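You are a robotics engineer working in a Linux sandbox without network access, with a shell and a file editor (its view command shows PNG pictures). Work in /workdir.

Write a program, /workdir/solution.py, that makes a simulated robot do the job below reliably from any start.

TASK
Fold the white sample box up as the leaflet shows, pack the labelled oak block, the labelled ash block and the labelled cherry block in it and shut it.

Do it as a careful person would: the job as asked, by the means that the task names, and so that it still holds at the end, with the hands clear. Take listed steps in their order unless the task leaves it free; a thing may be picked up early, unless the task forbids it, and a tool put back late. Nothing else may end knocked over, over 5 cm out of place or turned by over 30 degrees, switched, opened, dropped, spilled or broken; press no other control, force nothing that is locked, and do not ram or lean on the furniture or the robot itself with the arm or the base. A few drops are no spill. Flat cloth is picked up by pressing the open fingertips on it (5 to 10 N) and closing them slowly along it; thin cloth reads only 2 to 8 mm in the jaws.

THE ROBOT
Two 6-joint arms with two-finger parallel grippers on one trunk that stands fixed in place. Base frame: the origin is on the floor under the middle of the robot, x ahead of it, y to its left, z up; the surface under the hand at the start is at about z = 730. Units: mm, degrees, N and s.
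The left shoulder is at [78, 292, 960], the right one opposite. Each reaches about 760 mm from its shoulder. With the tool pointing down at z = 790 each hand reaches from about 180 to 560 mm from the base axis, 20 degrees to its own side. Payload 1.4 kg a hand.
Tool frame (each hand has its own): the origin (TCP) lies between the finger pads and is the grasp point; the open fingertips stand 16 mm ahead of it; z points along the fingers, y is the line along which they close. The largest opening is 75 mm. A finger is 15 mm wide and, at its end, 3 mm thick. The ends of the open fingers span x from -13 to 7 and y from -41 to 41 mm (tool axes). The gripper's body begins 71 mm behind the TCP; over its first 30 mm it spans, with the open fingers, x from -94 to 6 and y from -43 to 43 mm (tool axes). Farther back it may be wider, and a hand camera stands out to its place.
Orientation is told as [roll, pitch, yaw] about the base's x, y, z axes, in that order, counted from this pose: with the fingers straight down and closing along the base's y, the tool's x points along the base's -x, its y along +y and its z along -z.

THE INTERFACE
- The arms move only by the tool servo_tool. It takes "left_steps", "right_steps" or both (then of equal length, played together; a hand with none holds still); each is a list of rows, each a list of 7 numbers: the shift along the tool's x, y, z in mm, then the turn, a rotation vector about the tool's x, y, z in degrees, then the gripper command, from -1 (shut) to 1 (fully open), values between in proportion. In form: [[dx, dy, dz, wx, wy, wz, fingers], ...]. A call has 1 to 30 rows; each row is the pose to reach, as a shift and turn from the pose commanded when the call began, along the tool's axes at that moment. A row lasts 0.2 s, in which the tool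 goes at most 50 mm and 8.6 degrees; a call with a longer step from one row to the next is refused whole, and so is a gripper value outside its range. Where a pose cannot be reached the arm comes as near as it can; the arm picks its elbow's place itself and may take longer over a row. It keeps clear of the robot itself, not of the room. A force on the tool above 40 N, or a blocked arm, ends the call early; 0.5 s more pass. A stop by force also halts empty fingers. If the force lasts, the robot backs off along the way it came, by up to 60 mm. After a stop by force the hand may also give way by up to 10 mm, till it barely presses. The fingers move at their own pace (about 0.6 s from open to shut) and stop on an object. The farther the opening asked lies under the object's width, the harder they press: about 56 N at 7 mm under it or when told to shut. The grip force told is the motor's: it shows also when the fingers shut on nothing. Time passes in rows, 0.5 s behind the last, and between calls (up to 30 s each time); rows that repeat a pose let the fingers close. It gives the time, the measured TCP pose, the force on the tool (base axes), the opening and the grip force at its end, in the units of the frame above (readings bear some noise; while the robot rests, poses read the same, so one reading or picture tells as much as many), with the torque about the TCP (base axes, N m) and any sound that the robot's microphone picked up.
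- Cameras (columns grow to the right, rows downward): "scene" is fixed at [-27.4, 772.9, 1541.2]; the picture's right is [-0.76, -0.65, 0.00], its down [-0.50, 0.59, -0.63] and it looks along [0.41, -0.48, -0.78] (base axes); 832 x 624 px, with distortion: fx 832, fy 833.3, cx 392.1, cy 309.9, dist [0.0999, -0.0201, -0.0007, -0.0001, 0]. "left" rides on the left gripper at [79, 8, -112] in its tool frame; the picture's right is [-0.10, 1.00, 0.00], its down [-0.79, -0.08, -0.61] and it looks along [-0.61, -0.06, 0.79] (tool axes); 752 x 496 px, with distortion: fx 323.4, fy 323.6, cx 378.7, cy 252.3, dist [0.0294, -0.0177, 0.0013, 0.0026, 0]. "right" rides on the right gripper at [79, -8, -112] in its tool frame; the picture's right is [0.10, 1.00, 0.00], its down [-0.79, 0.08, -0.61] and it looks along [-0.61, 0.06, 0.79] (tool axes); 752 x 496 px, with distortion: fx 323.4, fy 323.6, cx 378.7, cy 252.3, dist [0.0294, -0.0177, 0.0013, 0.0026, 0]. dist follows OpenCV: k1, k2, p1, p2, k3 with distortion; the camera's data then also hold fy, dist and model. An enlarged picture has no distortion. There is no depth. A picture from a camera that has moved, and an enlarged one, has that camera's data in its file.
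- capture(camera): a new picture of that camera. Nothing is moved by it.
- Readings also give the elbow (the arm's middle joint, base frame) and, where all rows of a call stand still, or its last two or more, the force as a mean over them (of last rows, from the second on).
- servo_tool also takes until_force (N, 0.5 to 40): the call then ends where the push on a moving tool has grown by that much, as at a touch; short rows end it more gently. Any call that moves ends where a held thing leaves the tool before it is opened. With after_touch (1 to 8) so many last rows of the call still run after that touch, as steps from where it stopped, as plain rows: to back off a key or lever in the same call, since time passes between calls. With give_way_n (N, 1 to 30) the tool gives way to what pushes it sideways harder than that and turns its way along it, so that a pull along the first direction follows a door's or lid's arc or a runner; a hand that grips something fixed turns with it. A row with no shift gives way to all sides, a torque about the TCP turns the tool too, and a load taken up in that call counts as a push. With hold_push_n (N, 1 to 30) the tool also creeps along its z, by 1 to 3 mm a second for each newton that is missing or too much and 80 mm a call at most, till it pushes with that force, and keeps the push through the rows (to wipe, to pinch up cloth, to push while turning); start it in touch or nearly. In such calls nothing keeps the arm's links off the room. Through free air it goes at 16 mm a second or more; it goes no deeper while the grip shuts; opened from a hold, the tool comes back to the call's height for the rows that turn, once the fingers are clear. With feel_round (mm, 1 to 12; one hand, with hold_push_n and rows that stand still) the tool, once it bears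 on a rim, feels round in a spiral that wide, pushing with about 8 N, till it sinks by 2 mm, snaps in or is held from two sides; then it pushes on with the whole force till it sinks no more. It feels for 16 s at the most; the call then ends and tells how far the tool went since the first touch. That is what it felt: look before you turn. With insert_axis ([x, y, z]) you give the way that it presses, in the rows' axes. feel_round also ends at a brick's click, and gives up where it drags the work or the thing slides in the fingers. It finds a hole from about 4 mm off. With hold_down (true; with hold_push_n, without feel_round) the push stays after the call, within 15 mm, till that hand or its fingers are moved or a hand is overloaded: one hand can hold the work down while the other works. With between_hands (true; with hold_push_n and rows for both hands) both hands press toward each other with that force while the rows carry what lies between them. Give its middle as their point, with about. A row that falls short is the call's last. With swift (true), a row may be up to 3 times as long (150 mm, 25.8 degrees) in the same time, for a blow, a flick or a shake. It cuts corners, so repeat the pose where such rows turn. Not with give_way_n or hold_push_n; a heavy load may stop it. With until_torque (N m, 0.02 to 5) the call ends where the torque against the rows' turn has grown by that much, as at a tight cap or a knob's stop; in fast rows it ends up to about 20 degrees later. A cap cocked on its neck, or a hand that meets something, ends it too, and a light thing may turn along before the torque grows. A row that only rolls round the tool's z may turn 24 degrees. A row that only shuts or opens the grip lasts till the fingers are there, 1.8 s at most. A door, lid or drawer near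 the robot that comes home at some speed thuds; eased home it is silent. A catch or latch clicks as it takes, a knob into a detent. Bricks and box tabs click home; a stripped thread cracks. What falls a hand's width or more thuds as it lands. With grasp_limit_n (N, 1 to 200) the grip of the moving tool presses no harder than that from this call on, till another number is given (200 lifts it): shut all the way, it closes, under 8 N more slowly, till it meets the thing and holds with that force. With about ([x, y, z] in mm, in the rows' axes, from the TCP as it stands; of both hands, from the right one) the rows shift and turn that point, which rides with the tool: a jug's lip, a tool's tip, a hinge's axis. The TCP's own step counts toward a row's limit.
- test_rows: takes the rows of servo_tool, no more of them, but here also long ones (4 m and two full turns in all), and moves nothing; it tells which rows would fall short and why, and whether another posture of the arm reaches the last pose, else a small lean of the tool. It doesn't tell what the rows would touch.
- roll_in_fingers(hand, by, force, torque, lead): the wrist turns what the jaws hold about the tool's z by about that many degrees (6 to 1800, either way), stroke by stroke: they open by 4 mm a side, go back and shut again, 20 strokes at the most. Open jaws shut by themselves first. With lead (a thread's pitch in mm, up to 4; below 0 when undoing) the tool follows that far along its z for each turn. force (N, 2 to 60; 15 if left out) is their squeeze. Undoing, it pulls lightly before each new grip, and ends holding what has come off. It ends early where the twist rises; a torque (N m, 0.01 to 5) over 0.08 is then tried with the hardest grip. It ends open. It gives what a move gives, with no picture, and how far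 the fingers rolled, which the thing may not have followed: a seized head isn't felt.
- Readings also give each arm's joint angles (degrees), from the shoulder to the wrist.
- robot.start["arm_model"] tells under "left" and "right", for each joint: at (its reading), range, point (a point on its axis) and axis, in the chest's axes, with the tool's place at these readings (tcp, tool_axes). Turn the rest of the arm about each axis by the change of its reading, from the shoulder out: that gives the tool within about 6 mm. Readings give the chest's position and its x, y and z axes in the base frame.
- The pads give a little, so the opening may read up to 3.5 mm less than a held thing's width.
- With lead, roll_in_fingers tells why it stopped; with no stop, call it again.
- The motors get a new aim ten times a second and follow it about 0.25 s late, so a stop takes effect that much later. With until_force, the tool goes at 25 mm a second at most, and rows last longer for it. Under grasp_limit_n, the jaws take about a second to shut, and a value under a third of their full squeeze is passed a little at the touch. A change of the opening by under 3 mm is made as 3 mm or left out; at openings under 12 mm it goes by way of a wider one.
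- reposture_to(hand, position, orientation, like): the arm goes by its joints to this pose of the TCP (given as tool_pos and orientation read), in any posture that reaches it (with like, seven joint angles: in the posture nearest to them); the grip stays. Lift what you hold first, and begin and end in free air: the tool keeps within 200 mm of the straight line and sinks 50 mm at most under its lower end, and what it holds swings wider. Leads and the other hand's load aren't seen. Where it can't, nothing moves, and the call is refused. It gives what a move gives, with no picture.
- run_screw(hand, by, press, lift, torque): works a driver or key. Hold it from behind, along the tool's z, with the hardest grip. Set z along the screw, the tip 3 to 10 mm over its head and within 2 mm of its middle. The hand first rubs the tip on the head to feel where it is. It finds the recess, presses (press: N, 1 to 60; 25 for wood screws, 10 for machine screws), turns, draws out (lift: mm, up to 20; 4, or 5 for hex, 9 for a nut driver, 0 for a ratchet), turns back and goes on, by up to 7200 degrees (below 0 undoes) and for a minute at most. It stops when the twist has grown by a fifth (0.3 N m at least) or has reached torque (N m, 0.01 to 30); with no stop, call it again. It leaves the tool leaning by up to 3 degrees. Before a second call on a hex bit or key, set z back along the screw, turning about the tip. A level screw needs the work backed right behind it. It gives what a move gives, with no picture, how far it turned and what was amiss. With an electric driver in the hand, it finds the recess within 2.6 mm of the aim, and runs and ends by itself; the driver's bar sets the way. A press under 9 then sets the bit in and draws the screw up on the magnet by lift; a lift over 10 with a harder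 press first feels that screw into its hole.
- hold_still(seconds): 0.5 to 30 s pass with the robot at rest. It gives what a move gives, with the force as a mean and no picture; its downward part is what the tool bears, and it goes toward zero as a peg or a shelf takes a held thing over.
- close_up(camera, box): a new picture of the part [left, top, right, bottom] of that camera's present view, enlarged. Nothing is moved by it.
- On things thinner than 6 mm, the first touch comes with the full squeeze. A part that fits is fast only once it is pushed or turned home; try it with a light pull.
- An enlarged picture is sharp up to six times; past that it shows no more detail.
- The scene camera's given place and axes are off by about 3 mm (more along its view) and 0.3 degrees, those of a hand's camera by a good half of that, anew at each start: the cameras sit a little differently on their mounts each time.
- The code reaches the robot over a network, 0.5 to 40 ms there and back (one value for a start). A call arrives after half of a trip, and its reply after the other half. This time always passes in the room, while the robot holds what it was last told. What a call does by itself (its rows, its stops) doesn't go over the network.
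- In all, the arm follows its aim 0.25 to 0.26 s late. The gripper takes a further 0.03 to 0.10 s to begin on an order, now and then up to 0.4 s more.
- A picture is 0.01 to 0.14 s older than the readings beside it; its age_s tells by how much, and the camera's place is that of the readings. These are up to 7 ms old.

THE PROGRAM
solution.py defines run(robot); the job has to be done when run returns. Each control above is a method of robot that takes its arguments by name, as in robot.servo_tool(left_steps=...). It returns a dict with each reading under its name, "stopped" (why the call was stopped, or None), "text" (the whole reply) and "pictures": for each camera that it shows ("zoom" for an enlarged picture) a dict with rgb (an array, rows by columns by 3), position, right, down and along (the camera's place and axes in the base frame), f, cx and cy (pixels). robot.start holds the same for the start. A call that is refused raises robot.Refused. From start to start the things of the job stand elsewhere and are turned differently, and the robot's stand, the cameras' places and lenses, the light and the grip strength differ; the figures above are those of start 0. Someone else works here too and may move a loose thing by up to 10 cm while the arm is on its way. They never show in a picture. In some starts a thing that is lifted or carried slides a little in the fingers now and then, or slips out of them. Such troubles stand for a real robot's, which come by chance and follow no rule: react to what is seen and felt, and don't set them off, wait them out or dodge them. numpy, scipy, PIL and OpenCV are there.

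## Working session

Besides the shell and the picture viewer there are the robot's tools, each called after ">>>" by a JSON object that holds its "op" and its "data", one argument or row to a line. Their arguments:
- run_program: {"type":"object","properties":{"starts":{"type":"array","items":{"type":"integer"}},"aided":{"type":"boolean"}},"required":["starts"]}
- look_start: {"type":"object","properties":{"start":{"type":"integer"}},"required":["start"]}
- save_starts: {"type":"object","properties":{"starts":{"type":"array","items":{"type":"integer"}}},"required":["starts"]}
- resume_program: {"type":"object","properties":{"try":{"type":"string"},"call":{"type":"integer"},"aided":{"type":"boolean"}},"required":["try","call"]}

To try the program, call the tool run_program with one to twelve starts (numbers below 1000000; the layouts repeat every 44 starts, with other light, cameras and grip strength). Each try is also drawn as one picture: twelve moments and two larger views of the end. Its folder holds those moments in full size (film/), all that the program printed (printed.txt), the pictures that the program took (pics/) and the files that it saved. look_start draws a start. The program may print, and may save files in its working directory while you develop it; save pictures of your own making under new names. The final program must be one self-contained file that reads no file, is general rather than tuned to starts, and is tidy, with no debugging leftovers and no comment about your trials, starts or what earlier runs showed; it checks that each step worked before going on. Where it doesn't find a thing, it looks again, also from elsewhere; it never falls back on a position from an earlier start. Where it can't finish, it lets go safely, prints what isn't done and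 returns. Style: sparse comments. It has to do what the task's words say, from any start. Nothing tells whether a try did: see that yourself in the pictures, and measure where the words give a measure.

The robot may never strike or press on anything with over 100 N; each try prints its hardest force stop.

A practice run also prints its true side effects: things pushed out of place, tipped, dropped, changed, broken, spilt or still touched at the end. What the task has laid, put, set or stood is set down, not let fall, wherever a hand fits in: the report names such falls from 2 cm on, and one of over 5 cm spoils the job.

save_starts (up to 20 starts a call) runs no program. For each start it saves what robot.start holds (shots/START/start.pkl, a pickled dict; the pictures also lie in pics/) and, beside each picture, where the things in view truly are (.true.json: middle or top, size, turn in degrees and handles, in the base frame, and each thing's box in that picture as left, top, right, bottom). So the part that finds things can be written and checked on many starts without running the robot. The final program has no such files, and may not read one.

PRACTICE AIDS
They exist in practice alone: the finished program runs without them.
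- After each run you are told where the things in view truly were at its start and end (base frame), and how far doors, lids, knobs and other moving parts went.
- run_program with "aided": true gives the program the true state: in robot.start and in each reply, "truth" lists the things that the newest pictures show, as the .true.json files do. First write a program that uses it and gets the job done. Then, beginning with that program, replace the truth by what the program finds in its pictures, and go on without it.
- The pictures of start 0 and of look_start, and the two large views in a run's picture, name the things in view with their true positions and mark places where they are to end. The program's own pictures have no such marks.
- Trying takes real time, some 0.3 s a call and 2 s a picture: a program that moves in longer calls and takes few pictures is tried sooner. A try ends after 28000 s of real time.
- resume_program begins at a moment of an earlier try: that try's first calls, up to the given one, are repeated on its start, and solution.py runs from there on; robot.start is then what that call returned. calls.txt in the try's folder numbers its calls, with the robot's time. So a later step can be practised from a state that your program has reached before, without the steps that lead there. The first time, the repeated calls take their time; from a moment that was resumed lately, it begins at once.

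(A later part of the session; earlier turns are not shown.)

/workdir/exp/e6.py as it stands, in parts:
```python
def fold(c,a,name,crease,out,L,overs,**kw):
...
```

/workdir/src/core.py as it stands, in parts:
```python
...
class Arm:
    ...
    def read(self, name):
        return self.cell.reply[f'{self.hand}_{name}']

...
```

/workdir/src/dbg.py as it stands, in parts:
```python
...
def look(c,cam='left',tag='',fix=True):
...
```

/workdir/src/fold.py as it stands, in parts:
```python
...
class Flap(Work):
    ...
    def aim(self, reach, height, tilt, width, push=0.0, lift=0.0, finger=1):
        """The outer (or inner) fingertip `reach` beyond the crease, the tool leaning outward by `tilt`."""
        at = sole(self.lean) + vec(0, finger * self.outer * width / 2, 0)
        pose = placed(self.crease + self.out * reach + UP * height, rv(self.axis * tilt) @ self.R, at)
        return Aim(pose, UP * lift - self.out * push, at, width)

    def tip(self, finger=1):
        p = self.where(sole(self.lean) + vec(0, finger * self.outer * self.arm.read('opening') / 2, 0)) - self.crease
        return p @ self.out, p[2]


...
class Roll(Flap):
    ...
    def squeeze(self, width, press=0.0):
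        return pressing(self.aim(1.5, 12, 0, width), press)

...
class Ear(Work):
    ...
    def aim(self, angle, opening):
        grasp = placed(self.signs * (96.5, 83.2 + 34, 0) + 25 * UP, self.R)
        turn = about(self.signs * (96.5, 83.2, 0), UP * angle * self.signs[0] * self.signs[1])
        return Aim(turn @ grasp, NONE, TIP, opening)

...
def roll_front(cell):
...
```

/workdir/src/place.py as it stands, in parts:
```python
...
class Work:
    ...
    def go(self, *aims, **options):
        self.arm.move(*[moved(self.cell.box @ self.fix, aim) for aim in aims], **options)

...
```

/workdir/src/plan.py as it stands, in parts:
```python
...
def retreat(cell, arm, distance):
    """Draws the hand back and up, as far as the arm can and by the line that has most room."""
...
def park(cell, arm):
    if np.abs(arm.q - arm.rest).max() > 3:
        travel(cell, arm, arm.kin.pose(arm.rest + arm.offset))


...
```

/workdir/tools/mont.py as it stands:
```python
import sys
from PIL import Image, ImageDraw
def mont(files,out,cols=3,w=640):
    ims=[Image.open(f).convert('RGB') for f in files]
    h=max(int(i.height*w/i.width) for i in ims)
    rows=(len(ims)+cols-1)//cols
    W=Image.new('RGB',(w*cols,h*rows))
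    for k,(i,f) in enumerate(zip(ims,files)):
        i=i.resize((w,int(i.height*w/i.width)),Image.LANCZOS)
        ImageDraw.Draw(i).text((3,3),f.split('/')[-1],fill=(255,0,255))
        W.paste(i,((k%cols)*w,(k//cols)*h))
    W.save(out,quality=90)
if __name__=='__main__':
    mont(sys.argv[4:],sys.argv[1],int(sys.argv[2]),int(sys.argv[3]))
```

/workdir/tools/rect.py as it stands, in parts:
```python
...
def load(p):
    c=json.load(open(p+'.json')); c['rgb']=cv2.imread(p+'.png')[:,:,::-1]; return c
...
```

```bash
cd /workdir && cat src/fold.py src/dbg.py; cat exp/e20.py; cat tools/mk.sh tools/last.sh tools/pr.sh; ls exp tools
```

```text
# ---------------------------------------------------------------- folding

class Flap(Work):
    """Jaws across a crease whose flap lies on the table, the outer pad on the flap."""

    def __init__(self, cell, arm, crease, out, length, shift, flip, lean, tilt=0):
        super().__init__(cell, arm)
        self.tilt = tilt
        self.out, self.length, self.lean, self.radius = vec(*out, 0), length, lean, length - 16
        self.axis = np.cross(UP, self.out)
        self.crease = vec(*crease, 0) + shift * self.axis
        self.R = leaning(np.degrees(np.arctan2(out[1], out[0])) + 90 * flip, lean)
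        self.outer = np.sign(self.out @ self.R[:, 1])
        self.cost = abs(lean) / 3 + abs(shift) / 25

    def aim(self, reach, height, tilt, width, push=0.0, lift=0.0, finger=1):
        """The outer (or inner) fingertip `reach` beyond the crease, the tool leaning outward by `tilt`."""
        at = sole(self.lean) + vec(0, finger * self.outer * width / 2, 0)
        pose = placed(self.crease + self.out * reach + UP * height, rv(self.axis * tilt) @ self.R, at)
        return Aim(pose, UP * lift - self.out * push, at, width)

    def tip(self, finger=1):
        p = self.where(sole(self.lean) + vec(0, finger * self.outer * self.arm.read('opening') / 2, 0)) - self.crease
        return p @ self.out, p[2]


class Pinch(Flap):
    """Squeezes the flap's edge against the inner finger's foothold and tips it up, so that it stays ajar."""
    PRESS, SQUEEZE, WIDTH, WIDEST, ANGLE = 19.0, 13.0, 66.0, 75.0, 25.0

    def straddle(self, inset, tilt, width, press=0.0, share=1.0, opening=None):
        """The inner finger stands `inset` behind the crease and bears that share of the press."""
        aim = self.aim(-inset, CARD, -tilt, width, finger=-1)
        at = aim.at * (1, 2 * share - 1, 1)
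        return pressing(aim._replace(at=at, opening=width if opening is None else opening), press)

    def outline(self):
        inset, wide = self.WIDTH - self.length, self.WIDTH + 8
        return [lifted(self.straddle(inset, 0, wide), 30), self.straddle(inset, -3, wide, self.PRESS),
                self.straddle(inset, 18, self.WIDTH, self.PRESS)]

    def run(self, share):
        L, press, inset, wide = self.length, self.PRESS, self.WIDTH - self.length, self.WIDTH + 8
        self.come(self.outline()[0])
        self.touch(self.straddle(inset, -np.degrees(CARD / wide), wide, share=0.5), 12)
        level = np.degrees((self.tip()[1] - self.tip(-1)[1] + CARD) / wide)

        def flat(width, press, opening=None):
            return self.straddle(inset, level - np.degrees(CARD / width), width, press, share, opening)
        print('   level', round(level, 1), np.round(self.tip(), 1), np.round(self.tip(-1), 1))  #D
        self.go(flat(wide, press))
        self.go(flat(self.WIDTH, press, 0), hold=6, grasp_limit_n=self.SQUEEZE)
        print('   shut', self.arm.read('opening'), self.arm.read('grasp_force'), np.round(self.tip(), 1), np.round(self.tip(-1), 1))  #D
        if self.arm.read('opening') > self.WIDEST:
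            inset -= self.arm.read('opening') - self.WIDEST + 2
            self.go(flat(self.WIDEST - 2, 7, self.WIDEST - 3), hold=4)
            self.go(flat(self.WIDEST - 2, press, self.WIDEST - 3))
            print('   slid', self.arm.read('opening'), self.arm.read('grasp_force'), np.round(self.tip(), 1), np.round(self.tip(-1), 1))  #D
        held, tilt, inset = self.arm.read('opening'), level, -self.tip(-1)[0]
        if held > L - 4:
            aims, back = [], max(held - L, 0)
            for rise in np.linspace(0, self.ANGLE * L / (L + back), 10):
                width = back * cos(rise) + np.sqrt(min(L, held) ** 2 - (back * sin(rise)) ** 2)
                tilt = level + rise - np.degrees(CARD / held)
                aims.append(self.straddle(inset, tilt, width, press, min(1, share + rise / 20), 0))
            self.go(*aims, hold=8)
            print('   top', self.arm.read('opening'), self.arm.read('grasp_force'), np.round(self.tip(), 1)); look(self.cell, self.arm.hand, fix=False)  #D
        self.go(self.straddle(inset + 1, tilt, wide, 6), lifted(self.straddle(inset + 1, tilt, wide), 6),
                lifted(self.straddle(inset - 4, 0, wide), 30))


class FrontPinch(Pinch):
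    """The inner finger has to stand on the narrow wall top, or two creases share the bend and both spring back."""
    WIDTH, WIDEST, ANGLE = 54.0, 49.0, 28.0


class Hook(Flap):
    """Hooks a flap that stands ajar and bends it far enough for it to spring back upright."""

    def behind(self, angle, moment=0.0):
        r = self.radius
        return self.aim(r * cos(angle) + 1.5 * sin(angle), 1.5 + r * sin(angle) - 1.5 * cos(angle), 5, 30,
                        moment / r * sin(angle), moment / r * cos(angle))

    def strain(self, spots):
        return (22 - self.tilt) / 4 + np.abs((spots - self.crease) @ self.axis) / 25

    def edge(self, angle, below, push=0.0, gap=0.0):
        L = self.length
        return self.aim(L * cos(angle) + below * sin(self.tilt) + gap, L * sin(angle) - below, self.tilt, 60, push)

    def outline(self):
        return [lifted(self.edge(0, 0, gap=9), 55), self.edge(0, 0, gap=9), self.behind(90, 200), self.behind(140, 300)]

    def run(self, ajar, over, moment, dwell):
        L, push = self.length, 9 - self.tilt / 9

        def bending(angle):
            return self.behind(angle, moment * np.clip((angle - ajar) / (ajar + 15), 0, 1))
        if ajar < 40:
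            below = min(L * sin(ajar), 8)
            press = 3.0 * (below < 8)
            (self.touch if press else self.stand)(self.edge(ajar, below, gap=9), 2 * press)
            self.go(pressing(self.edge(ajar, below, 0), press, -2 * self.out), step=4)
            angles = ajar + np.linspace(0, 1, 8) ** 1.5 * (55 - ajar)
            aims = [self.edge(a, below + 0.1 * (a - ajar), min(push, 1.2 * moment / L / sin(a))) for a in angles]
            aims[0] = aims[0]._replace(force=aims[0].force - press * UP)
        else:
            self.stand(self.edge(ajar, 18, gap=12), 0)
            aims = [self.edge(ajar, 18)]
        self.go(*aims, *map(bending, np.linspace(max(70, ajar + 10), over - 15, 6)), self.behind(over, 1.3 * moment))
        look(self.cell, self.arm.hand, fix=False)  #D
        self.cell.robot.hold_still(seconds=dwell)
        print('   over', np.round(self.tip(), 1), pushes(self.cell, self.arm, self.behind(over).at)); look(self.cell, self.arm.hand, fix=False)  #D
        self.go(*[self.behind(a, m) for a, m in zip(np.linspace(over, 80, 5)[1:], moment * vec(0.5, 0.2, 0, 0))],
                self.aim(22, self.radius, 5, 30), self.aim(22, 75, 5, 30), step=15)


def chain(front, top, inner, back=0.0):
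    """Reach and height of the front wall's top and of a point `back` from the inner wall's edge, and that wall's slope."""
    slopes = np.cumsum((front, top, inner))
    points = np.cumsum(vec(48.2, 6.7, 44.6 - back)[:, None] * np.c_[cos(slopes), sin(slopes)], 0) + (0, 1.5)
    return points[0], points[2] + 1.5 * vec(sin(slopes[2]), -cos(slopes[2])), slopes[2]


class Raise(Flap):
    """Hooks the front wall up by its far edge, grasps it as deep as the wall top and creases that."""

    def riding(self, front, top, inner, push=0.0, gap=0.0):
        _, edge, slope = chain(front, top, inner)
        tip = edge - np.interp(slope, (10, 70), (5, 9)) * vec(sin(self.tilt), cos(self.tilt))
        lift = np.clip(min(200, 12 * slope) - push * edge[1], 0, 200) / edge[0] * (push > 0)
        return self.aim(tip[0] + gap, max(tip[1], 0), self.tilt, 30, push, lift)

    def grasped(self, front, top, opening=0.0, depth=52.0):
        _, tip, slope = chain(front, top, 0, depth)
        return self.aim(*tip, 90 - slope, max(opening, 3))._replace(opening=opening)

    def strain(self, spots):
        return np.abs((spots - self.crease) @ self.axis) / 25

    def outline(self):
        start = self.riding(0, 0, 0, gap=9)
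        return [lifted(start, 40), start, self.riding(22, 14, 26, 4), self.grasped(44, 18, 14), self.grasped(15, 78)]

    def run(self):
        rest = vec(*(max(0, self.cell.angles[name]) for name in family('front')))
        start = self.riding(*rest, gap=9)
        press = 3.0 * (apply(start.pose, start.at)[2] < 2)
        (self.touch if press else self.stand)(start, 2 * press)
        self.go(pressing(self.riding(*rest), press, -2 * self.out), pressing(self.riding(*rest), press, -5.5 * self.out), step=4)
        print('   edge', np.round(self.tip(), 1))  #D
        way = (((0, 3, 8), 6), ((1, 6, 11), 6), ((5, 9, 16), 5.5), ((12, 12, 21), 4.5), ((22, 14, 25), 3.7), ((34, 14, 25), 3.2))
        self.go(*[self.riding(*np.maximum(rest, state), push) for state, push in way], step=8)
        print('   up', np.round(self.tip(), 1)); look(self.cell, self.arm.hand, fix=False)  #D
        self.go(self.grasped(42, 26, 16, 25)._replace(force=-3 * self.out), self.grasped(44, 18, 14, 54)._replace(force=-3 * self.out),
                step=8, ease=True)
        self.arm.grip(0.0, hold=3, grasp_limit_n=50)
        print('   grasp', np.round(self.tip(), 1), self.arm.read('opening'), self.arm.read('grasp_force')); look(self.cell, self.arm.hand, fix=False)  #D
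        if self.arm.read('opening') > 1.2:
            self.go(*[self.grasped(*state) for state in np.linspace((38, 26), (15, 78), 6)], hold=8)
            print('   bent', np.round(self.tip(), 1), self.arm.read('opening'), self.arm.read('grasp_force')); look(self.cell, self.arm.hand, fix=False)  #D
            self.go(self.grasped(18, 58), self.grasped(20, 42))
        loose = self.grasped(20, 42)._replace(opening=30.0)
        self.go(loose, loose, loose._replace(pose=backed(loose.pose, 70)))


class Roll(Flap):
    """The inner fingertip stands the front up and takes the inner wall over and down; then the jaws squeeze it home."""
    MOMENT = 220.0

    def behind(self, front, bend, off=0.0, load=1.0):
        top = min(0.7 * bend, 90)
        end, edge, slope = chain(front, top, bend - top)
        slope = max(slope, 95)
        bite = np.interp(slope, (100, 140, 180), (22, 14, 11))
        tip = edge - bite * vec(cos(slope), sin(slope)) + (2 * max(sin(slope), 0), 0) + off * vec(sin(slope), -cos(slope))
        if front < 90:
            push, lift = load * self.MOMENT * tip[::-1] / (tip @ tip)
        else:
            push, lift = np.linalg.solve(vec(tip, tip - end)[:, ::-1], self.MOMENT * vec(1.2, np.interp(bend, (55, 80), (0.6, 1))))
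        width = max(14, end[0] - tip[0] + np.interp(slope, (110, 150), (0, 16)))
        return self.aim(*tip, np.interp(slope, (130, 200), (self.tilt, 0)), width, push, lift, finger=-1)

    def strain(self, spots):
        return np.abs((spots - self.crease) @ self.axis) / 12

    def rest(self):
        return self.cell.angles['front'], self.cell.angles['top'] + self.cell.angles['inner']

    def squeeze(self, width, press=0.0):
        return pressing(self.aim(1.5, 12, 0, width), press)

    def outline(self):
        start = self.behind(*self.rest(), 14, 0)
        return [lifted(start, 50), start, self.behind(70, 60), self.behind(90, 100), self.squeeze(40, 6)]

    def run(self):
        front, bend = self.rest()
        self.go(self.behind(front, bend, 14, 0), step=15, ease=True)
        self.arm.settle()
        self.go(self.behind(front, bend, 0, 0), step=8)
        way = [*np.linspace((front + 8, bend + 14), (88, bend + 22), 6), *[(90, a) for a in range(66, 140, 12) if a > bend + 26]]
        self.follow(*[self.behind(*state) for state in way])
        show(self.cell, self.arm, 'rolled', self.behind(90, 138).at); look(self.cell, self.arm.hand, fix=False)  #D
        self.go(self.aim(-28, 20, 0, 34, 0, -8, finger=-1), self.squeeze(24, 8), self.squeeze(16, 8),
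                self.squeeze(10, 6)._replace(opening=0.0), step=4, hold=8, grasp_limit_n=40)
        print('   hard', np.round(self.tip(-1), 1), self.arm.read('opening'), self.arm.read('grasp_force')); look(self.cell, self.arm.hand, fix=False)  #D
        self.go(self.squeeze(10)._replace(opening=self.arm.read('opening') + 22), hold=1)
        look(self.cell, self.arm.hand, fix=False)  #D
        retreat(self.cell, self.arm, 80)


class Ear(Work):
    """Grasps an ear from above and turns it round the end of its side wall."""

    def __init__(self, cell, arm, name, flip, lean):
        super().__init__(cell, arm)
        self.name, self.cost = name, abs(lean) / 3
        self.signs = np.sign(PANELS[name][3][0] + (0,))
        self.R = leaning(90 * flip, lean)

    def aim(self, angle, opening):
        grasp = placed(self.signs * (96.5, 83.2 + 34, 0) + 25 * UP, self.R)
        turn = about(self.signs * (96.5, 83.2, 0), UP * angle * self.signs[0] * self.signs[1])
        return Aim(turn @ grasp, NONE, TIP, opening)

    def strain(self, spots):
        return 400 / np.linalg.norm(spots - self.signs * (96.5, 83.2, 0), axis=1)

    def outline(self):
        start = self.cell.angles[self.name]
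        return [lifted(self.aim(start, 40), 45), self.aim(start, 40)] + [self.aim(a, 3) for a in (50, 100, 145)]

    def run(self, over):
        start = self.cell.angles[self.name]
        self.go(lifted(self.aim(start, 40), 32), ease=True)
        self.arm.settle()
        self.go(self.aim(start, 40), step=12, ease=True)
        self.arm.grip(1.0, grasp_limit_n=35)
        print('   grasp', self.arm.read('opening'), self.arm.read('grasp_force'))  #D
        self.go(*[self.aim(a, 1.0) for a in np.linspace(start, over, 12)[1:]], hold=10, turn=8)
        show(self.cell, self.arm, 'ear'); look(self.cell, self.arm.hand, fix=False)  #D
        self.go(*[self.aim(a, 1.0) for a in np.linspace(over, 88, 5)[1:]], turn=8)
        self.go(self.aim(88, 24), self.aim(88, 24), lifted(self.aim(88, 24), 50), step=15)


BASE_SPOTS = [(u, v) for u in (-25, 0, 25) for v in (-45, 0, 45)]
LID_SPOTS = [(u, v) for u in (-35, 0, 35) for v in (160, 200)]
# name: the crease's middle, the way out, the flap's width, the room along it, the crease's moment (N mm), footholds
FLAPS = {'side+': ((96.5, 0), (1, 0), 47.0, 60, 190, BASE_SPOTS),
         'side-': ((-96.5, 0), (-1, 0), 47.0, 60, 190, BASE_SPOTS),
         'wing+': ((92.2, 230), (1, 0), 39.5, 30, 170, LID_SPOTS),
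         'wing-': ((-92.2, 230), (-1, 0), 39.5, 30, 170, LID_SPOTS),
         'tuck': ((0, 297.2), (0, 1), 39.1, 50, 200, LID_SPOTS)}


def family(name):
    return [name] + [kin for child in CREASES if PANELS[child][0] == name for kin in family(child)]


def with_hold(cell, work, hold, action):
    """Runs the action while the other hand holds the box down."""
    holder = Work(cell, cell.other(work.arm))
    work.come(work.outline()[0])
    holder.arm.opening = hold.opening
    travel(cell, holder.arm, cell.box @ lifted(hold, 25).pose)
    holder.stand(hold, -hold.force[2])
    work.arm.brace = holder.arm, moved(cell.box, pressing(hold, -hold.force[2]))
    try:
        action()
    finally:
        work.arm.brace = None
    holder.step_off(hold, 30)


def fold_flap(cell, name, over, dwell):
    crease, out, length, span, moment, spots = FLAPS[name]

    def ways(kind, leans, tilts=(0,)):
        return [kind(cell, arm, crease, out, length, shift, flip, lean, tilt) for arm in cell.arms.values()
                for shift in np.linspace(-span, span, 5) for flip in (1, -1) for lean in leans for tilt in tilts]
    hooking = Job(cell, ways(Hook, (0, -10, 10), (8, 22)), family(name), [{name: a} for a in (60, 100, 150)],
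                  standing_on(spots, 18.0))
    for _ in range(1):
        if cell.angles[name] > 178:
            return
        if cell.angles[name] < 3.5:
            pinching = Job(cell, ways(Pinch, (0,)), family(name))
            pinch = arrange(cell, Both(pinching, hooking)).work
            pinch.run(0.85)
            cell.check(pinch.arm)
        if cell.angles[name] >= 3.5:
            choice = arrange(cell, hooking, 3.0)
            with_hold(cell, choice.work, *choice.holds, lambda: choice.work.run(cell.angles[name], over, moment, dwell))
            cell.check(choice.work.arm)


class Both:
    """A job that is to be done where the next one has room too."""

    def __init__(self, first, second):
        self.first, self.second = first, second

    def rate(self, box):
        choice = self.first.rate(box)
        return choice if choice.score < -10 else choice._replace(score=min(choice.score, self.second.rate(box).score))


def fold_ear(cell, name, over=145):
    works = [Ear(cell, arm, name, flip, lean) for arm in cell.arms.values() for flip in (1, -1) for lean in (0, -12, 12, 24)]
    job = Job(cell, works, [name, PANELS[name][0]], [{name: a} for a in (0, 60, 100, 150)],
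              standing_on(BASE_SPOTS + [(-60, -165), (0, -165), (60, -165), (-40, 170), (40, 170)], 12.0))
    choice = arrange(cell, job)
    with_hold(cell, choice.work, *choice.holds, lambda: choice.work.run(over))
    cell.check(choice.work.arm)


def front_ways(cell, kind, leans, tilts, crease=-86.5, length=99.5, shifts=(-15, 0, 15)):
    return [kind(cell, arm, (0, crease), (0, -1), length, shift, flip, lean, tilt) for arm in cell.arms.values()
            for shift in shifts for flip in (1, -1) for lean in leans for tilt in tilts]


def raise_front(cell):
    spots, moving = [(u, v) for u in (-25, 0, 25) for v in (25, 50, 65)], family('front')
    for _ in range(4):
        if cell.angles['top'] + cell.angles['inner'] > 22:
            return
        raising = Job(cell, front_ways(cell, Raise, (0, -10, 10), (14,)), moving, [{'front': 35, 'top': 16, 'inner': 30}],
                      standing_on(spots, 14.0))
        if cell.angles['top'] + cell.angles['inner'] < 3.5:
            pinching = Job(cell, front_ways(cell, FrontPinch, (0,), (0,), -141.4, 44.6), moving)
            pinch = arrange(cell, Both(pinching, raising)).work
            pinch.run(0.85)
            cell.check(pinch.arm)
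        if cell.angles['top'] + cell.angles['inner'] >= 3.5:
            choice = arrange(cell, raising, 3.0)
            with_hold(cell, choice.work, *choice.holds, choice.work.run)
            cell.check(choice.work.arm)


def roll_front(cell):
    spots = [(u, v) for u in (-25, 0, 25) for v in (25, 50, 65)]
    job = Job(cell, front_ways(cell, Roll, (0, -10, 10), (0, 8)), family('front') + ['front ear+', 'front ear-'],
              [{'front': 85, 'top': 30, 'inner': 60}], standing_on(spots, 18.0))
    choice = arrange(cell, job, 3.0)
    with_hold(cell, choice.work, *choice.holds, choice.work.run)
    cell.check(choice.work.arm)


def square_sides(cell):
    for name in ('side+', 'side-'):
        if cell.angles[name] < 79:
            cell.check(carry(cell, cell.box, [name]))

# ---------------------------------------------------------------- dev harness
import pickle, glob, os
np.set_printoptions(suppress=True,linewidth=170,precision=1)
OFF={'left':np.array([0.36,-0.28,0.77,-1.22,0.29,0.64]),'right':np.array([-1.17,1.29,-0.38,1.31,-1.01,2.7])}
NAMES={'front wall':'front','wall top':'top','inner wall':'inner','back wall':'back','lid':'lid','lid flap':'tuck'}
for w,t in(('left','-'),('right','+')): NAMES.update({w+' side':'side'+t,w+' front ear':'front ear'+t,w+' back ear':'back ear'+t,w+' lid wing':'wing'+t})
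class Spy:
    def __init__(s,robot):
        s.r=robot; s.start=robot.start; s.Refused=robot.Refused; s.log=[]; s.truth={}; s.cell=None; s.note(s.start)
    def note(s,r):
        for t in r.get('truth') or []: s.truth[t['name'].replace('white sample box ','')]=t
    def __getattr__(s,name):
        def call(**kw):
            r=getattr(s.r,name)(**kw); s.note(r)
            d={k:v for k,v in r.items() if k not in('pictures','text')}; d['kind']=name+' '+kw.get('camera','')
            d['arms']={h:{k:np.copy(v) for k,v in vars(a).items() if k in('offset','bias','lag','opening','sent','q','side','torque','force','adrift')} for h,a in s.cell.arms.items()}
            d['box']=s.cell.box.copy(); d['angles']=dict(s.cell.angles); s.log.append(d)
            extra=[k for k in r if not k.startswith(('left_','right_','chest','time','text','pictures','stopped','truth','stops','left joints','right joints','taken'))]
            if r.get('stopped') or extra: print('  !!',len(s.log),r.get('stopped'),{k:r[k] for k in extra})
            return r
        return call
class Cell:
    def __init__(s,robot,resume=None):
        s.robot=robot; robot.cell=s; s.reply=robot.start; s.box=flat_pose(336.2,246,-6.5); s.angles={n:0. for n in CREASES}; s.table_edge=150; s.obstacles={'leaflet':(flat_pose(555,285,-4)@T(rv([0,38,0])),vec(0,-200,-20),vec(200,200,330)),'board':(flat_pose(441,-117,71),vec(-70,-125,-9),vec(70,125,30))}
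        if resume:
            L=pickle.load(open(f'/workdir/runs/{resume[0]}/log.pkl','rb')); k=resume[1]-1
            robot.start=pickle.load(open('/workdir/shots/0/start.pkl','rb')); robot.log=L[:k+1]
            s.reply=[d for d in robot.log if 'left_joint angles' in d][-1]
        s.arms={h:Arm(s,h) for h in('left','right')}
        for h,a in s.arms.items(): a.offset=OFF[h].copy()
        if resume:
            d=L[min(k+1,len(L)-1)]; s.box=d['box']; s.angles=dict(d['angles'])
            for h,a in s.arms.items():
                for n,v in L[k]['arms'][h].items(): setattr(a,n,v if v.ndim else v.item())
    def other(s,a): return s.arms['left' if a.hand=='right' else 'right']
    def card(s): return apply(s.box,card_points(s.angles))
    def spy(s,a,extra,at):
        s.n=getattr(s,'n',0)+1
        if s.n%3==0: show(s,a,'follow %s'%(extra@s.box[:3,:3]),at); look(s,a.hand,fix=False)
    def check(s,a): look(s,a.hand)
def look(c,cam='left',tag='',fix=True):
    if cam=='scene': c.robot.capture(camera='scene')
    elif isinstance(cam,str): c.robot.capture(camera=cam)
    else:
        P,half=cam; k=c.robot.start['pictures']['scene']; d=apply(c.box,P)-k['position']; z=d@k['along']
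        x=k['f']*(d@k['right'])/z+k['cx']; y=k['f']*(d@k['down'])/z+k['cy']; h=k['f']*half/z
        c.robot.close_up(camera='scene',box=[int(max(0,x-h*4/3)),int(max(0,y-h)),int(min(832,x+h*4/3)),int(min(624,y+h))])
    now={t['name'].replace('white sample box ',''):t for t in c.robot.log[-1].get('truth') or []}; b=now.get('white sample box')
    short=lambda n:n.replace('right ','+').replace('left ','-').replace(' wall','').replace('lid wing','wing').replace('front ear','fe').replace('back ear','be')
    seen=c.__dict__.setdefault('told',{}); new={n:round(t['now']) for n,t in sorted(now.items()) if 'now' in t and abs(t['now']-seen.get(n,0))>1.4}; seen.update(new)
    bb=b and (*map(int,b['centre']),int(b['yaw']),b['tilt']); print(len(c.robot.log),tag,' '.join(f"{short(n)}={v}" for n,v in new.items()),bb if bb and bb!=seen.get(0) else ''); seen[0]=bb or seen.get(0)
    c.angles.update({short(n) if 0 else NAMES[n]:t['now'] for n,t in now.items() if n in NAMES})
    if b and fix: c.box=flat_pose(*b['centre'][:2],b['yaw'])
def show(c,a,tag='',at=TIP):
    I=inv(c.box); p=apply(I@a.pose(),at); g=apply(I@a.goal(),at)
    print(len(c.robot.log),tag,a.hand[0],'at',p,'err',p-g,'F',-I[:3,:3]@a.read('force'),'g',a.read('opening'),a.read('grasp_force'))
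def tell(c,ch):
    w=ch.work; print('score',round(ch.score),type(w).__name__,w.arm.hand,getattr(w,'crease',''),getattr(w,'tilt',''),w.R[:,0].round(1),getattr(w,'lean',''),*[x for h in ch.holds for x in ('hold',apply(h.pose,h.at),h.pose[:3,2],h.force[2].round())])
def pushes(c,a,at=TIP):
    q=a.joints(); d=a.kin.inverse(a.sent[None])[0][0]-q-a.bias; J=np.array([a.kin.torques(q,e,at) for e in np.eye(3)]).T
    return c.box[:3,:3].T@np.linalg.lstsq(J/(STIFFNESS*FRICTION)[:,None],d/FRICTION,rcond=None)[0]
RESUME=None
def run(robot):
    spy=Spy(robot)
    c=Cell(spy,RESUME)
    try: main(c)
    except Trouble as e: print('TROUBLE',e); look(c,'scene')
    finally: pickle.dump(spy.log,open('log.pkl','wb'))
RESUME=('042_start0',356)
def main(c):
    raise_front(c)
    roll_front(c)
    for a in c.arms.values(): park(c,a)
    look(c,((0,-30,20),170))
#!/bin/bash
cat src/core.py src/model.py src/plan.py src/place.py src/fold.py src/dbg.py "$@" > solution.py; python3 -m py_compile solution.py
#!/bin/bash
# last.sh cols width [sed selection] : montage of the newest run's pictures
d=${RUN:-$(ls -d runs/* | tail -1)}; rm -f view/a.jpg
python3 tools/mont.py view/a.jpg $1 $2 $(ls $d/pics/*.png | grep -v /000_ | sort -V | sed -n "${3:-p}")
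#!/bin/bash
# printed.txt of the newest run, without the part that the tool's reply showed
f=$(ls -d runs/* | tail -1)/printed.txt; n=$(wc -c <$f); [ $n -gt 2000 ] && head -c $((n-1950)) $f
exp:
e1.py
e10.py
e11.py
e12.py
e13.py
e14.py
e15.py
e16.py
e17.py
e18.py
e19.py
e2.py
e20.py
e3.py
e4.py
e5.py
e6.py
e7.py
e8.py
e9.py
fold_with_ridge_press.py
lib.py

tools:
cal1.py
cal2.py
dry.sh
fake.py
id1.py
jl.py
last.sh
lead.py
maps.py
mk.sh
mont.py
noise.py
pr.sh
probe.py
probe2.py
rect.py
summ.py
top.py
```

```bash
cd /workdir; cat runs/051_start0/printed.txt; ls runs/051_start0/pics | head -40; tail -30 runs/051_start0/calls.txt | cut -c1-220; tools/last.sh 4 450
```

```text
score 16 Raise right [  0.  -86.5   0. ] 14 [1.  0.  0.2] -10 hold [ 0. 65.  3.] [ 0.  0. -1.] -14.0
   touch -2.0
   edge [96.   0.5]
   up [65.9 67.3]
368  front=29 inner=18 -be=80 -fe=78 -side=81 +be=87 +fe=86 +side=90 wall top=12 (353, 253, 731, -9, 0)
   grasp [30.  34.7] 2.5 55.5
371  front=46 inner=5 
   bent [30.6 35.6] 2.4 56.3
373  front=49 -side=79 wall top=36 
377  front=24 wall top=17 (353, 253, 732, -9, 0)
   searched 18 21 (array([330., 200.]), -18)
   carry left 2.4 23.5
386  front=20 (324, 205, 732, -18, 0)
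score 18 Roll right [  0.  -86.5   0. ] 0 [-1.  0.  0.] 0 hold [ 0. 65.  3.] [ 0.3 -0.5 -0.8] -18.0
399 follow [-0.7 -0.4 -2.1] r at [   2.5 -117.1   70.1] err [2.5 4.6 1.4] F [0.9 7.  0.8] g 14.2 0.0
400  front=52 inner=14 wall top=30 (325, 205, 731, -18, 0)
403 follow [-1.2 -0.7 -0.4] r at [  1.3 -67.2  74.6] err [ 1.3  0.5 -3.3] F [ 2.3 16.1 -0.6] g 28.9 0.0
404  front=90 inner=12 -fe=94 -side=77 +fe=90 wall top=27 
407 follow [-1.3  0.3 -0.8] r at [ -0.6 -50.3  54.8] err [-0.6 -3.4  0.6] F [-0.7  4.2 -6.7] g 55.7 0.0
408  inner=20 -fe=102 -side=83 +fe=94 wall top=61 
411 follow [-1.1  0.1  1.4] r at [ -0.5 -51.2  29.7] err [-0.5  0.5 -1.7] F [-1.1  0.1 -7.2] g 50.8 0.1
412  inner=22 -fe=92 -side=90 +fe=92 wall top=98 
413 rolled r at [ -0.1 -51.9  24.5] err [-0.1  4.3 -1.2] F [-2.1 -8.4 -5.1] g 46.7 0.3
414  inner=30 
   hard [-19.   11.3] 19.8 28.9
416  inner=76 -fe=90 +fe=90 wall top=86 
418  front=87 inner=59 wall top=82 
421  front=52 inner=39 -fe=80 -side=81 +fe=88 wall top=54 (325, 205, 732, -18, 0)
  !! 424 None {'2.32 times; it has an f, cx and cy of its own': ''}
424   
412_left.json
412_left.png
424_right.json
424_right.png
427_right.json
427_right.png
429_right.json
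429_right.png
433_right.json
433_right.png
443_left.json
443_left.png
457_right.json
457_right.png
461_right.json
461_right.png
466_right.json
466_right.png
470_right.json
470_right.png
472_right.json
472_right.png
474_right.json
474_right.png
476_right.json
476_right.png
479_right.json
479_right.png
482_zoom.json
482_zoom.png
395 865.8 s servo_tool
396 866.7 s servo_tool
397 868.0 s servo_tool
398 869.1 s servo_tool
399 870.2 s servo_tool
400 870.3 s capture
401 871.4 s servo_tool
402 872.5 s servo_tool
403 873.5 s servo_tool
404 873.6 s capture
405 874.7 s servo_tool
406 875.6 s servo_tool
407 876.9 s servo_tool
408 876.9 s capture
409 877.6 s servo_tool
410 878.3 s servo_tool
411 879.5 s servo_tool
412 879.6 s capture
413 880.3 s servo_tool
414 880.3 s capture
415 884.0 s servo_tool
416 884.1 s capture
417 885.8 s servo_tool
418 885.8 s capture
419 887.5 s servo_tool
420 890.1 s servo_tool
421 890.1 s capture
422 894.6 s servo_tool
423 898.8 s servo_tool
424 898.8 s close_up
```

View /workdir/view/a.jpg

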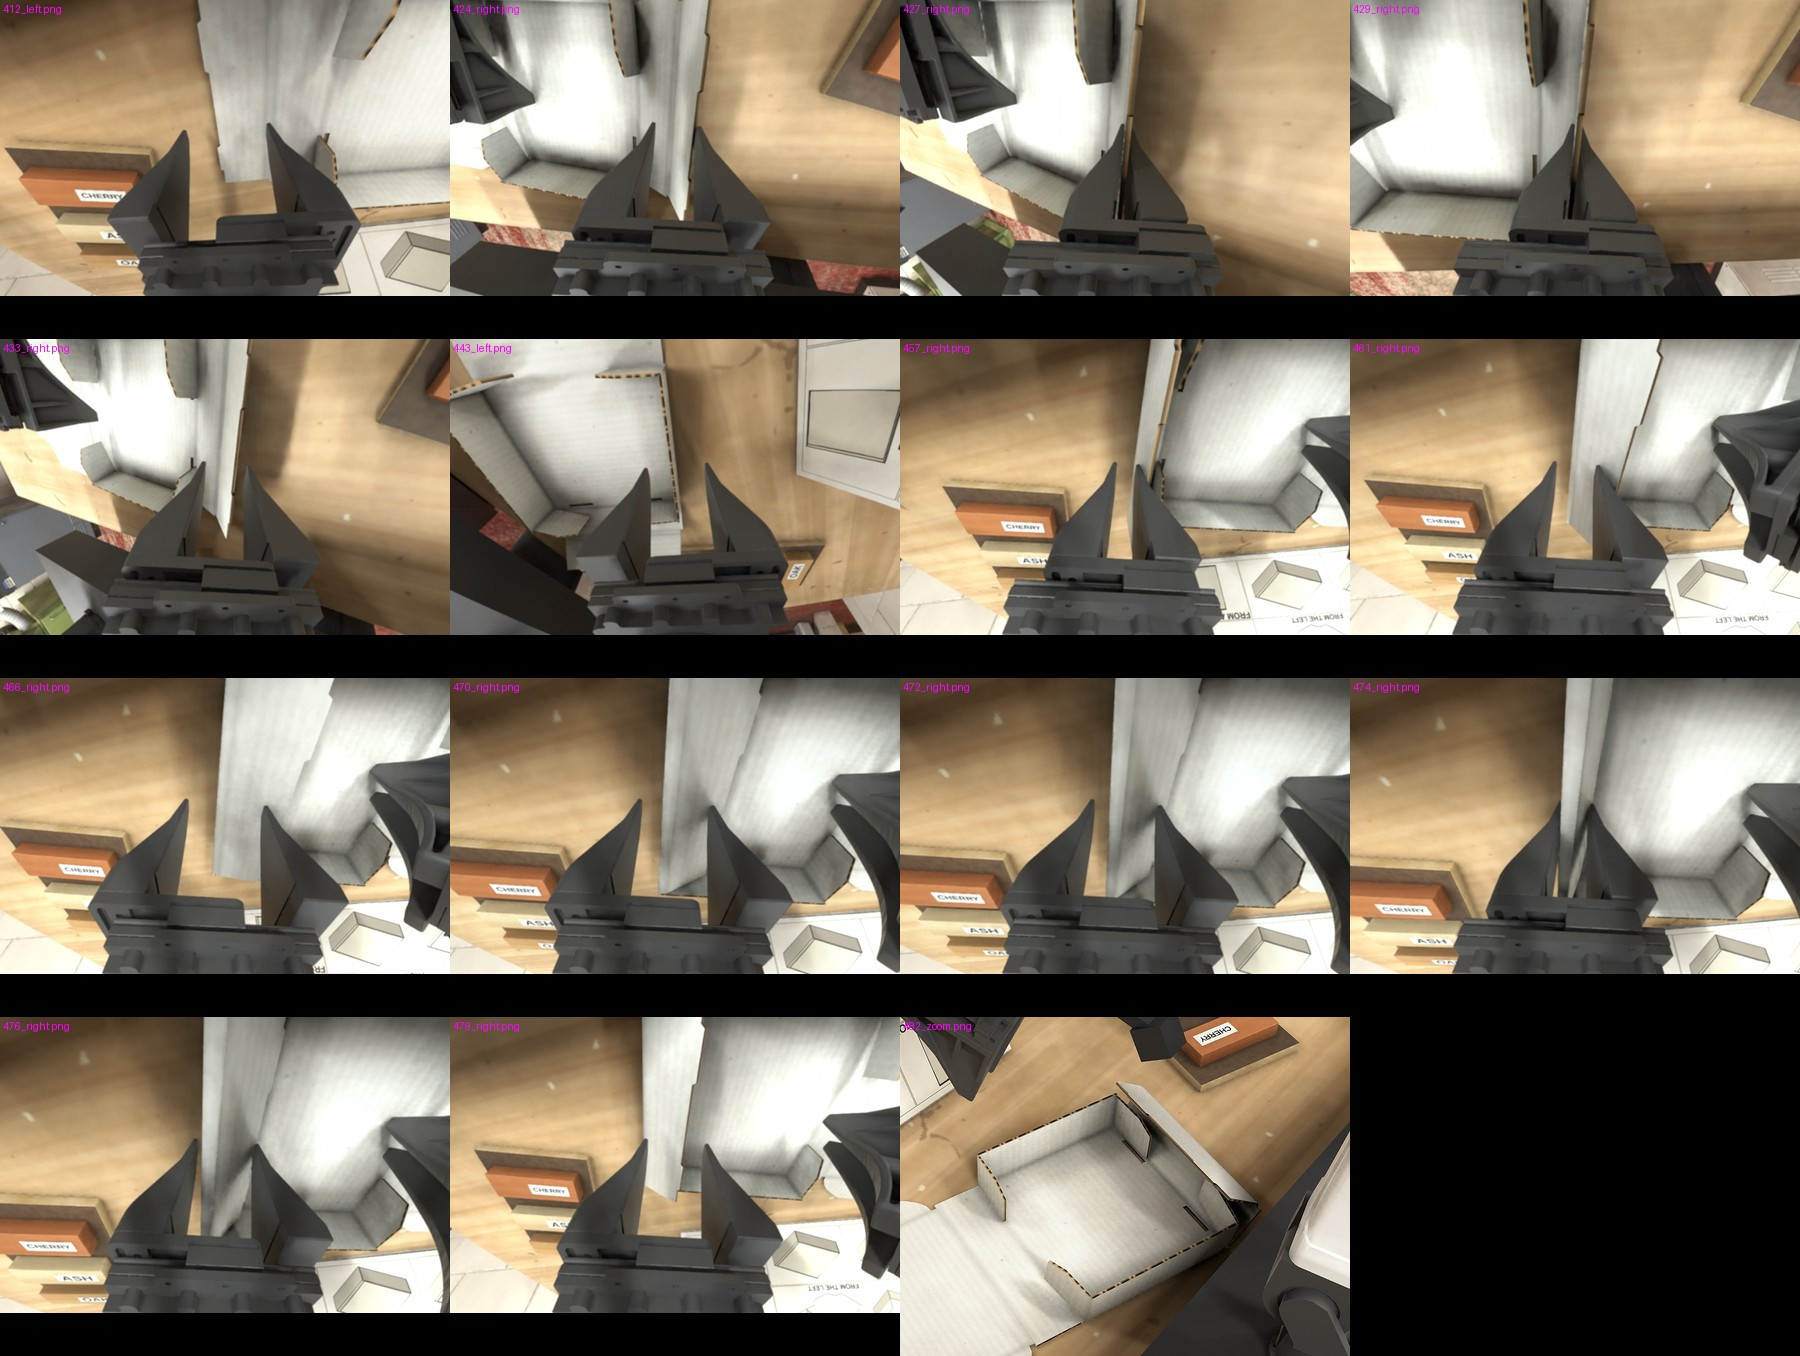

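View /workdir/start0/pics/000_scene.png

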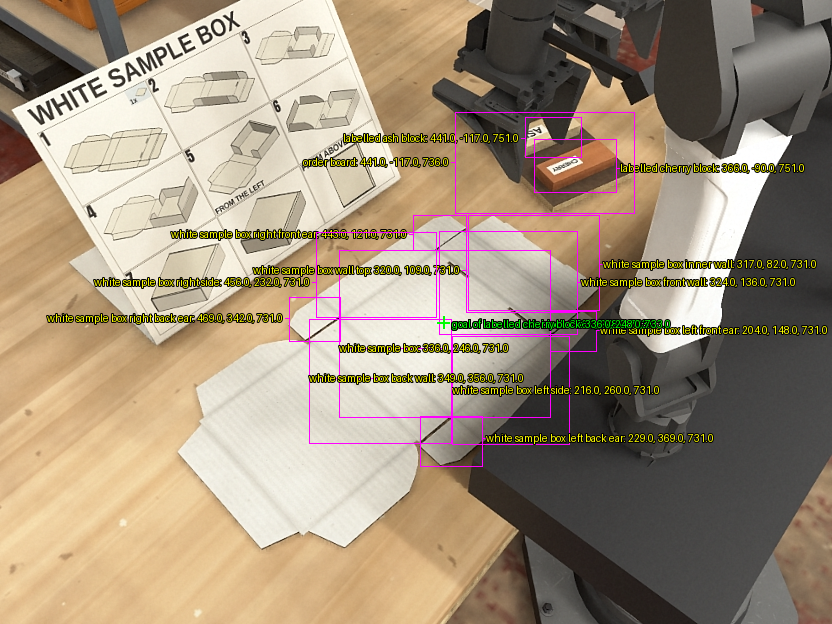

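```bash
cd /workdir && ls -ld --time-style=full-iso runs/* | awk '{print $7,$9}' | cut -c1-8,19- | tail -24 | paste - - - ; python3 - <<'E'
import re
s=open('src/fold.py').read()
old=s[s.index("        self.go(self.aim(-28, 20, 0, 34, 0, -8, finger=-1)"):s.index("        retreat(self.cell, self.arm, 80)")]
new='''        self.go(self.aim(-28, 20, 0, 34, 0, -8, finger=-1), self.squeeze(24, 6), self.squeeze(18, 4), step=4, grasp_limit_n=200)
        for opening in (12.0, 0.0):
            self.go(self.squeeze(10, 2)._replace(opening=opening), hold=5)
            print('   hard', np.round(self.tip(-1), 1), self.arm.read('opening'), self.arm.read('grasp_force')); look(self.cell, self.arm.hand, fix=False)  #D
        if self.arm.read('opening') > 13:
            for lift in (-8, 6):
                self.go(self.squeeze(10, lift)._replace(opening=0.0), hold=5)
                print('   lift', lift, np.round(self.tip(-1), 1), self.arm.read('opening'), self.arm.read('grasp_force')); look(self.cell, self.arm.hand, fix=False)  #D
        self.go(self.squeeze(10)._replace(opening=self.arm.read('opening') + 22), hold=1)
        look(self.cell, self.arm.hand, fix=False)  #D
'''
open('src/fold.py','w').write(s.replace(old,new))
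E
cat > exp/e21.py <<'E'
RESUME=('051_start0',386)
def main(c):
    roll_front(c)
    for a in c.arms.values(): park(c,a)
    look(c,((0,-30,20),170))
E
tools/mk.sh exp/e21.py
```

```text
07:13:59 runs/028_start0	07:17:21 runs/029_start0	07:24:35 runs/030_start0
07:30:18 runs/031_start0	07:32:13 runs/032_start0	07:38:17 runs/033_start0
07:42:51 runs/034_start0	07:51:40 runs/035_start0	08:01:08 runs/036_start0
08:11:00 runs/037_start0	08:14:12 runs/038_start0	08:19:37 runs/039_start0
08:25:32 runs/040_start0	08:30:57 runs/041_start0	08:42:19 runs/042_start0
08:54:27 runs/043_start0	08:59:09 runs/044_start0	09:01:46 runs/045_start0
09:04:54 runs/046_start0	09:21:38 runs/047_start0	09:26:12 runs/048_start0
09:29:03 runs/049_start0	09:34:32 runs/050_start0	09:39:55 runs/051_start0
```

>>> {"op": "resume_program", "data": {
  "try": "051_start0",
  "call": 386,
  "aided": true
}}

```text
start 0: the program ran to its end; ended at 901 s after 41 calls; force stops 0; side effects: none; picture: runs/052_start0/film.png
truly, at the start (base frame, mm): white sample box middle [336.0, 246.0, 731.0], turned -7.0 degrees; labelled oak block middle [517.0, -143.0, 751.0], turned 71.0 degrees; white sample box inside top [336.0, 248.0, 733.0], turned -7.0 degrees; labelled ash block middle [441.0, -117.0, 751.0], turned 71.0 degrees; labelled cherry block middle [366.0, -90.0, 751.0], turned 71.0 degrees; order board middle [441.0, -117.0, 736.0], turned 71.0 degrees; white sample box inner wall middle [317.0, 82.0, 731.0], turned to 0.0 degrees (shut 90.0, open 0.0); white sample box front wall middle [324.0, 136.0, 731.0], turned to -0.0 degrees (shut 90.0, open 0.0); white sample box wall top middle [320.0, 109.0, 731.0], turned to -0.0 degrees (shut 90.0, open 0.0);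 white sample box left front ear middle [204.0, 148.0, 731.0], turned to -0.0 degrees (shut 90.0, open 0.0); white sample box left side middle [216.0, 260.0, 731.0], turned to 0.0 degrees (shut 90.0, open 0.0); white sample box right front ear middle [443.0, 121.0, 731.0], turned to -0.0 degrees (shut 90.0, open 0.0); white sample box right side middle [456.0, 232.0, 731.0], turned to 0.0 degrees (shut 90.0, open 0.0); white sample box back wall middle [349.0, 356.0, 731.0], turned to -0.0 degrees (shut 90.0, open 0.0); white sample box left back ear middle [229.0, 369.0, 731.0], turned to 0.0 degrees (shut 90.0, open 0.0); white sample box right back ear middle [469.0, 342.0, 731.0], turned to 0.0 degrees (shut 90.0, open 0.0)
truly, at the end (base frame, mm): white sample box middle [325.0, 205.0, 732.0], turned -18.0 degrees; labelled oak block middle [517.0, -143.0, 751.0], turned 71.0 degrees; white sample box inside top [325.0, 207.0, 733.0], turned -18.0 degrees; labelled ash block middle [441.0, -117.0, 751.0], turned 71.0 degrees; labelled cherry block middle [366.0, -90.0, 751.0], turned 71.0 degrees; white sample box left back ear middle [284.0, 311.0, 758.0], turned to 80.3 degrees (shut 90.0, open 0.0); white sample box back wall middle [360.0, 311.0, 732.0], turned to 0.0 degrees (shut 90.0, open 0.0); white sample box right back ear middle [417.0, 264.0, 755.0], turned to 87.2 degrees (shut 90.0, open 0.0); white sample box lid middle [393.0, 411.0, 732.0], turned to -0.0 degrees (shut 90.0, open 0.0); white sample box left lid wing middle [289.0, 448.0, 732.0], turned to 0.5 degrees (shut 90.0, open 0.0); white sample box left side middle [231.0, 236.0, 756.0], turned to 84.2 degrees (shut 90.0, open 0.0); white sample box lid flap middle [424.0, 507.0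, 732.0], turned to 0.1 degrees (shut 90.0, open 0.0); white sample box right lid wing middle [499.0, 379.0, 732.0], turned to 0.1 degrees (shut 90.0, open 0.0); white sample box right side middle [416.0, 175.0, 756.0], turned to 90.3 degrees (shut 90.0, open 0.0); white sample box inner wall middle [296.0, 118.0, 782.0], turned to 60.6 degrees (shut 90.0, open 0.0); white sample box left front ear middle [231.0, 145.0, 758.0], turned to 82.8 degrees (shut 90.0, open 0.0)
truly, parts that move: white sample box inner wall turns from 90 (shut) to 0 (open) degrees: 0 at the start, 0 to 110.3 on the way, 60.6 at the end; white sample box front wall turns from 90 (shut) to 0 (open) degrees: -0 at the start, -0 to 90.7 on the way, 51.6 at the end; white sample box wall top turns from 90 (shut) to 0 (open) degrees: -0 at the start, -2.1 to 97.6 on the way, 52.1 at the end; white sample box left front ear turns from 90 (shut) to 0 (open) degrees: -0 at the start, -0 to 97.1 on the way, 82.8 at the end; white sample box left side turns from 90 (shut) to 0 (open) degrees: 0 at the start, 0 to 90.3 on the way, 84.2 at the end; white sample box right front ear turns from 90 (shut) to 0 (open) degrees: -0 at the start, -0 to 94.4 on the way, 87.6 at the end; white sample box right side turns from 90 (shut) to 0 (open) degrees: 0 at the start, 0 to 91.9 on the way, 90.3 at the end; white sample box back wall turns from 90 (shut) to 0 (open) degrees: -0 at the start, -0 to 0.5 on the way, 0 at the end
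score 15 Roll right [ 15.  -86.5   0. ] 0 [-1.  0.  0.] 0 hold [ 0. 65.  3.] [ 0.1 -0.6 -0.8] -18.0
399 follow [-0.7 -0.3 -2.8] r at [  17.6 -117.3   70.2] err [2.6 4.3 1.6] F [ 2.4  8.6 -1.3] g 14.2 0.1
400  front=51 inner=14 -be=80 -fe=79 -side=79 +be=87 +fe=87 +side=90 wall top=31 (324, 205, 731, -18, 0)
403 follow [-1.3 -0.8 -1.3] r at [ 17.5 -66.4  74.6] err [ 2.5  1.3 -3.3] F [ 1.  11.1 -1.2] g 28.9 0.1
404  front=90 -fe=94 -side=77 +fe=90 wall top=28 
407 follow [-1.8  0.5 -1.3] r at [ 15.5 -50.9  48.1] err [ 0.6 -4.  -6.1] F [-0.7  8.7 -6.8] g 55.4 0.0
408  inner=28 -fe=97 -side=85 +fe=94 wall top=65 
411 follow [-1.5 -0.3  2.8] r at [ 14.4 -50.8  28.9] err [-0.6  0.9 -2.5] F [ 1.1  4.5 -3.5] g 50.6 0.0
412  inner=26 -fe=90 -side=90 +fe=91 wall top=97 (325, 205, 731, -18, 0)
413 rolled r at [ 14.6 -51.3  28.2] err [-0.4  4.9  2.5] F [-2.1 -8.5 -5. ] g 46.7 0.1
414   
   hard [-16.   14.6] 17.0 32.2
417  inner=86 +fe=90 wall top=80 (325, 205, 732, -18, 0)
   hard [-7.9 14.5] 8.5 56.0
419  inner=110 -side=88 wall top=70 (325, 205, 731, -18, 0)
421  inner=108 
424  front=52 inner=61 -fe=83 -side=84 +fe=88 wall top=52 (325, 205, 732, -18, 0)
  !! 427 None {'2.32 times; it has an f, cx and cy of its own': ''}
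427
```

```bash
cd /workdir && tools/last.sh 3 620 '6,$p'; python3 - <<'E'
import pickle,numpy as np
L=pickle.load(open('runs/052_start0/log.pkl','rb'))
for i in range(413,len(L)):
    d=L[i]
    print(i+1,d['kind'],d.get('time'),d.get('right_opening'),d.get('right_grasp_force'),d.get('right_tool_pos'),d.get('right_force'),{t['name'][17:]:t['now'] for t in d.get('truth') or [] if 'wall' in t['name'] and 'now' in t})
E
cat runs/052_start0/calls.txt | tail -15
```

```text
414 capture right None None None None None {'wall top': 97.6, 'inner wall': 26.4, 'front wall': 89.4, 'back wall': 0.0}
415 servo_tool  882.8 20.4 19.6 [315.6, 133.2, 768.3] [1.4, 2.7, 1.7] {'inner wall': 69.2, 'front wall': 89.2, 'wall top': 91.4, 'back wall': 0.0}
416 servo_tool  884.7 17.0 32.2 [315.3, 131.6, 768.6] [1.4, 2.5, 0.5] {'inner wall': 86.1, 'front wall': 89.8, 'wall top': 79.6, 'back wall': 0.0}
417 capture right None None None None None {'inner wall': 86.1, 'front wall': 89.8, 'wall top': 79.6, 'back wall': 0.0}
418 servo_tool  886.5 8.5 56.0 [314.1, 128.2, 769.1] [4.2, 7.6, 1.1] {'inner wall': 110.3, 'front wall': 90.0, 'wall top': 69.8, 'back wall': 0.0}
419 capture right None None None None None {'inner wall': 110.3, 'front wall': 90.0, 'wall top': 69.8, 'back wall': 0.0}
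420 servo_tool  887.6 30.5 0.0 [314.7, 127.1, 769.7] [0.1, 0.3, -1.9] {'inner wall': 108.5, 'front wall': 89.8, 'wall top': 69.6, 'back wall': 0.0}
421 capture right None None None None None {'inner wall': 108.5, 'front wall': 89.8, 'wall top': 69.6, 'back wall': 0.0}
422 servo_tool  889.5 30.5 0.1 [315.5, 127.3, 848.1] [-1.8, -4.1, -1.6] {'back wall': 0.0, 'wall top': 69.6, 'inner wall': 108.5, 'front wall': 89.8}
423 servo_tool  892.0 30.5 0.0 [315.4, 127.5, 848.5] [1.1, 1.1, -1.5] {'inner wall': 60.6, 'back wall': 0.0, 'wall top': 52.1, 'front wall': 51.6}
424 capture right None None None None None {'inner wall': 60.6, 'back wall': 0.0, 'wall top': 52.1, 'front wall': 51.6}
425 servo_tool  897.2 30.5 0.0 [315.5, 127.6, 849.4] [0.1, 0.2, -2.2] {'inner wall': 60.6, 'wall top': 52.1, 'front wall': 51.6, 'back wall': 0.0}
426 servo_tool  901.4 30.5 0.0 [335.2, -376.7, 1044.2] [4.2, -0.8, 2.5] {'back wall': 0.0, 'inner wall': 60.6}
427 close_up scene None None None None None {'back wall': 0.0, 'inner wall': 60.6}
413 880.1 s servo_tool
414 880.2 s capture
415 882.8 s servo_tool
416 884.7 s servo_tool
417 884.8 s capture
418 886.5 s servo_tool
419 886.5 s capture
420 887.6 s servo_tool
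421 887.7 s capture
422 889.5 s servo_tool
423 892.0 s servo_tool
424 892.1 s capture
425 897.2 s servo_tool
426 901.4 s servo_tool
427 901.4 s close_up
```

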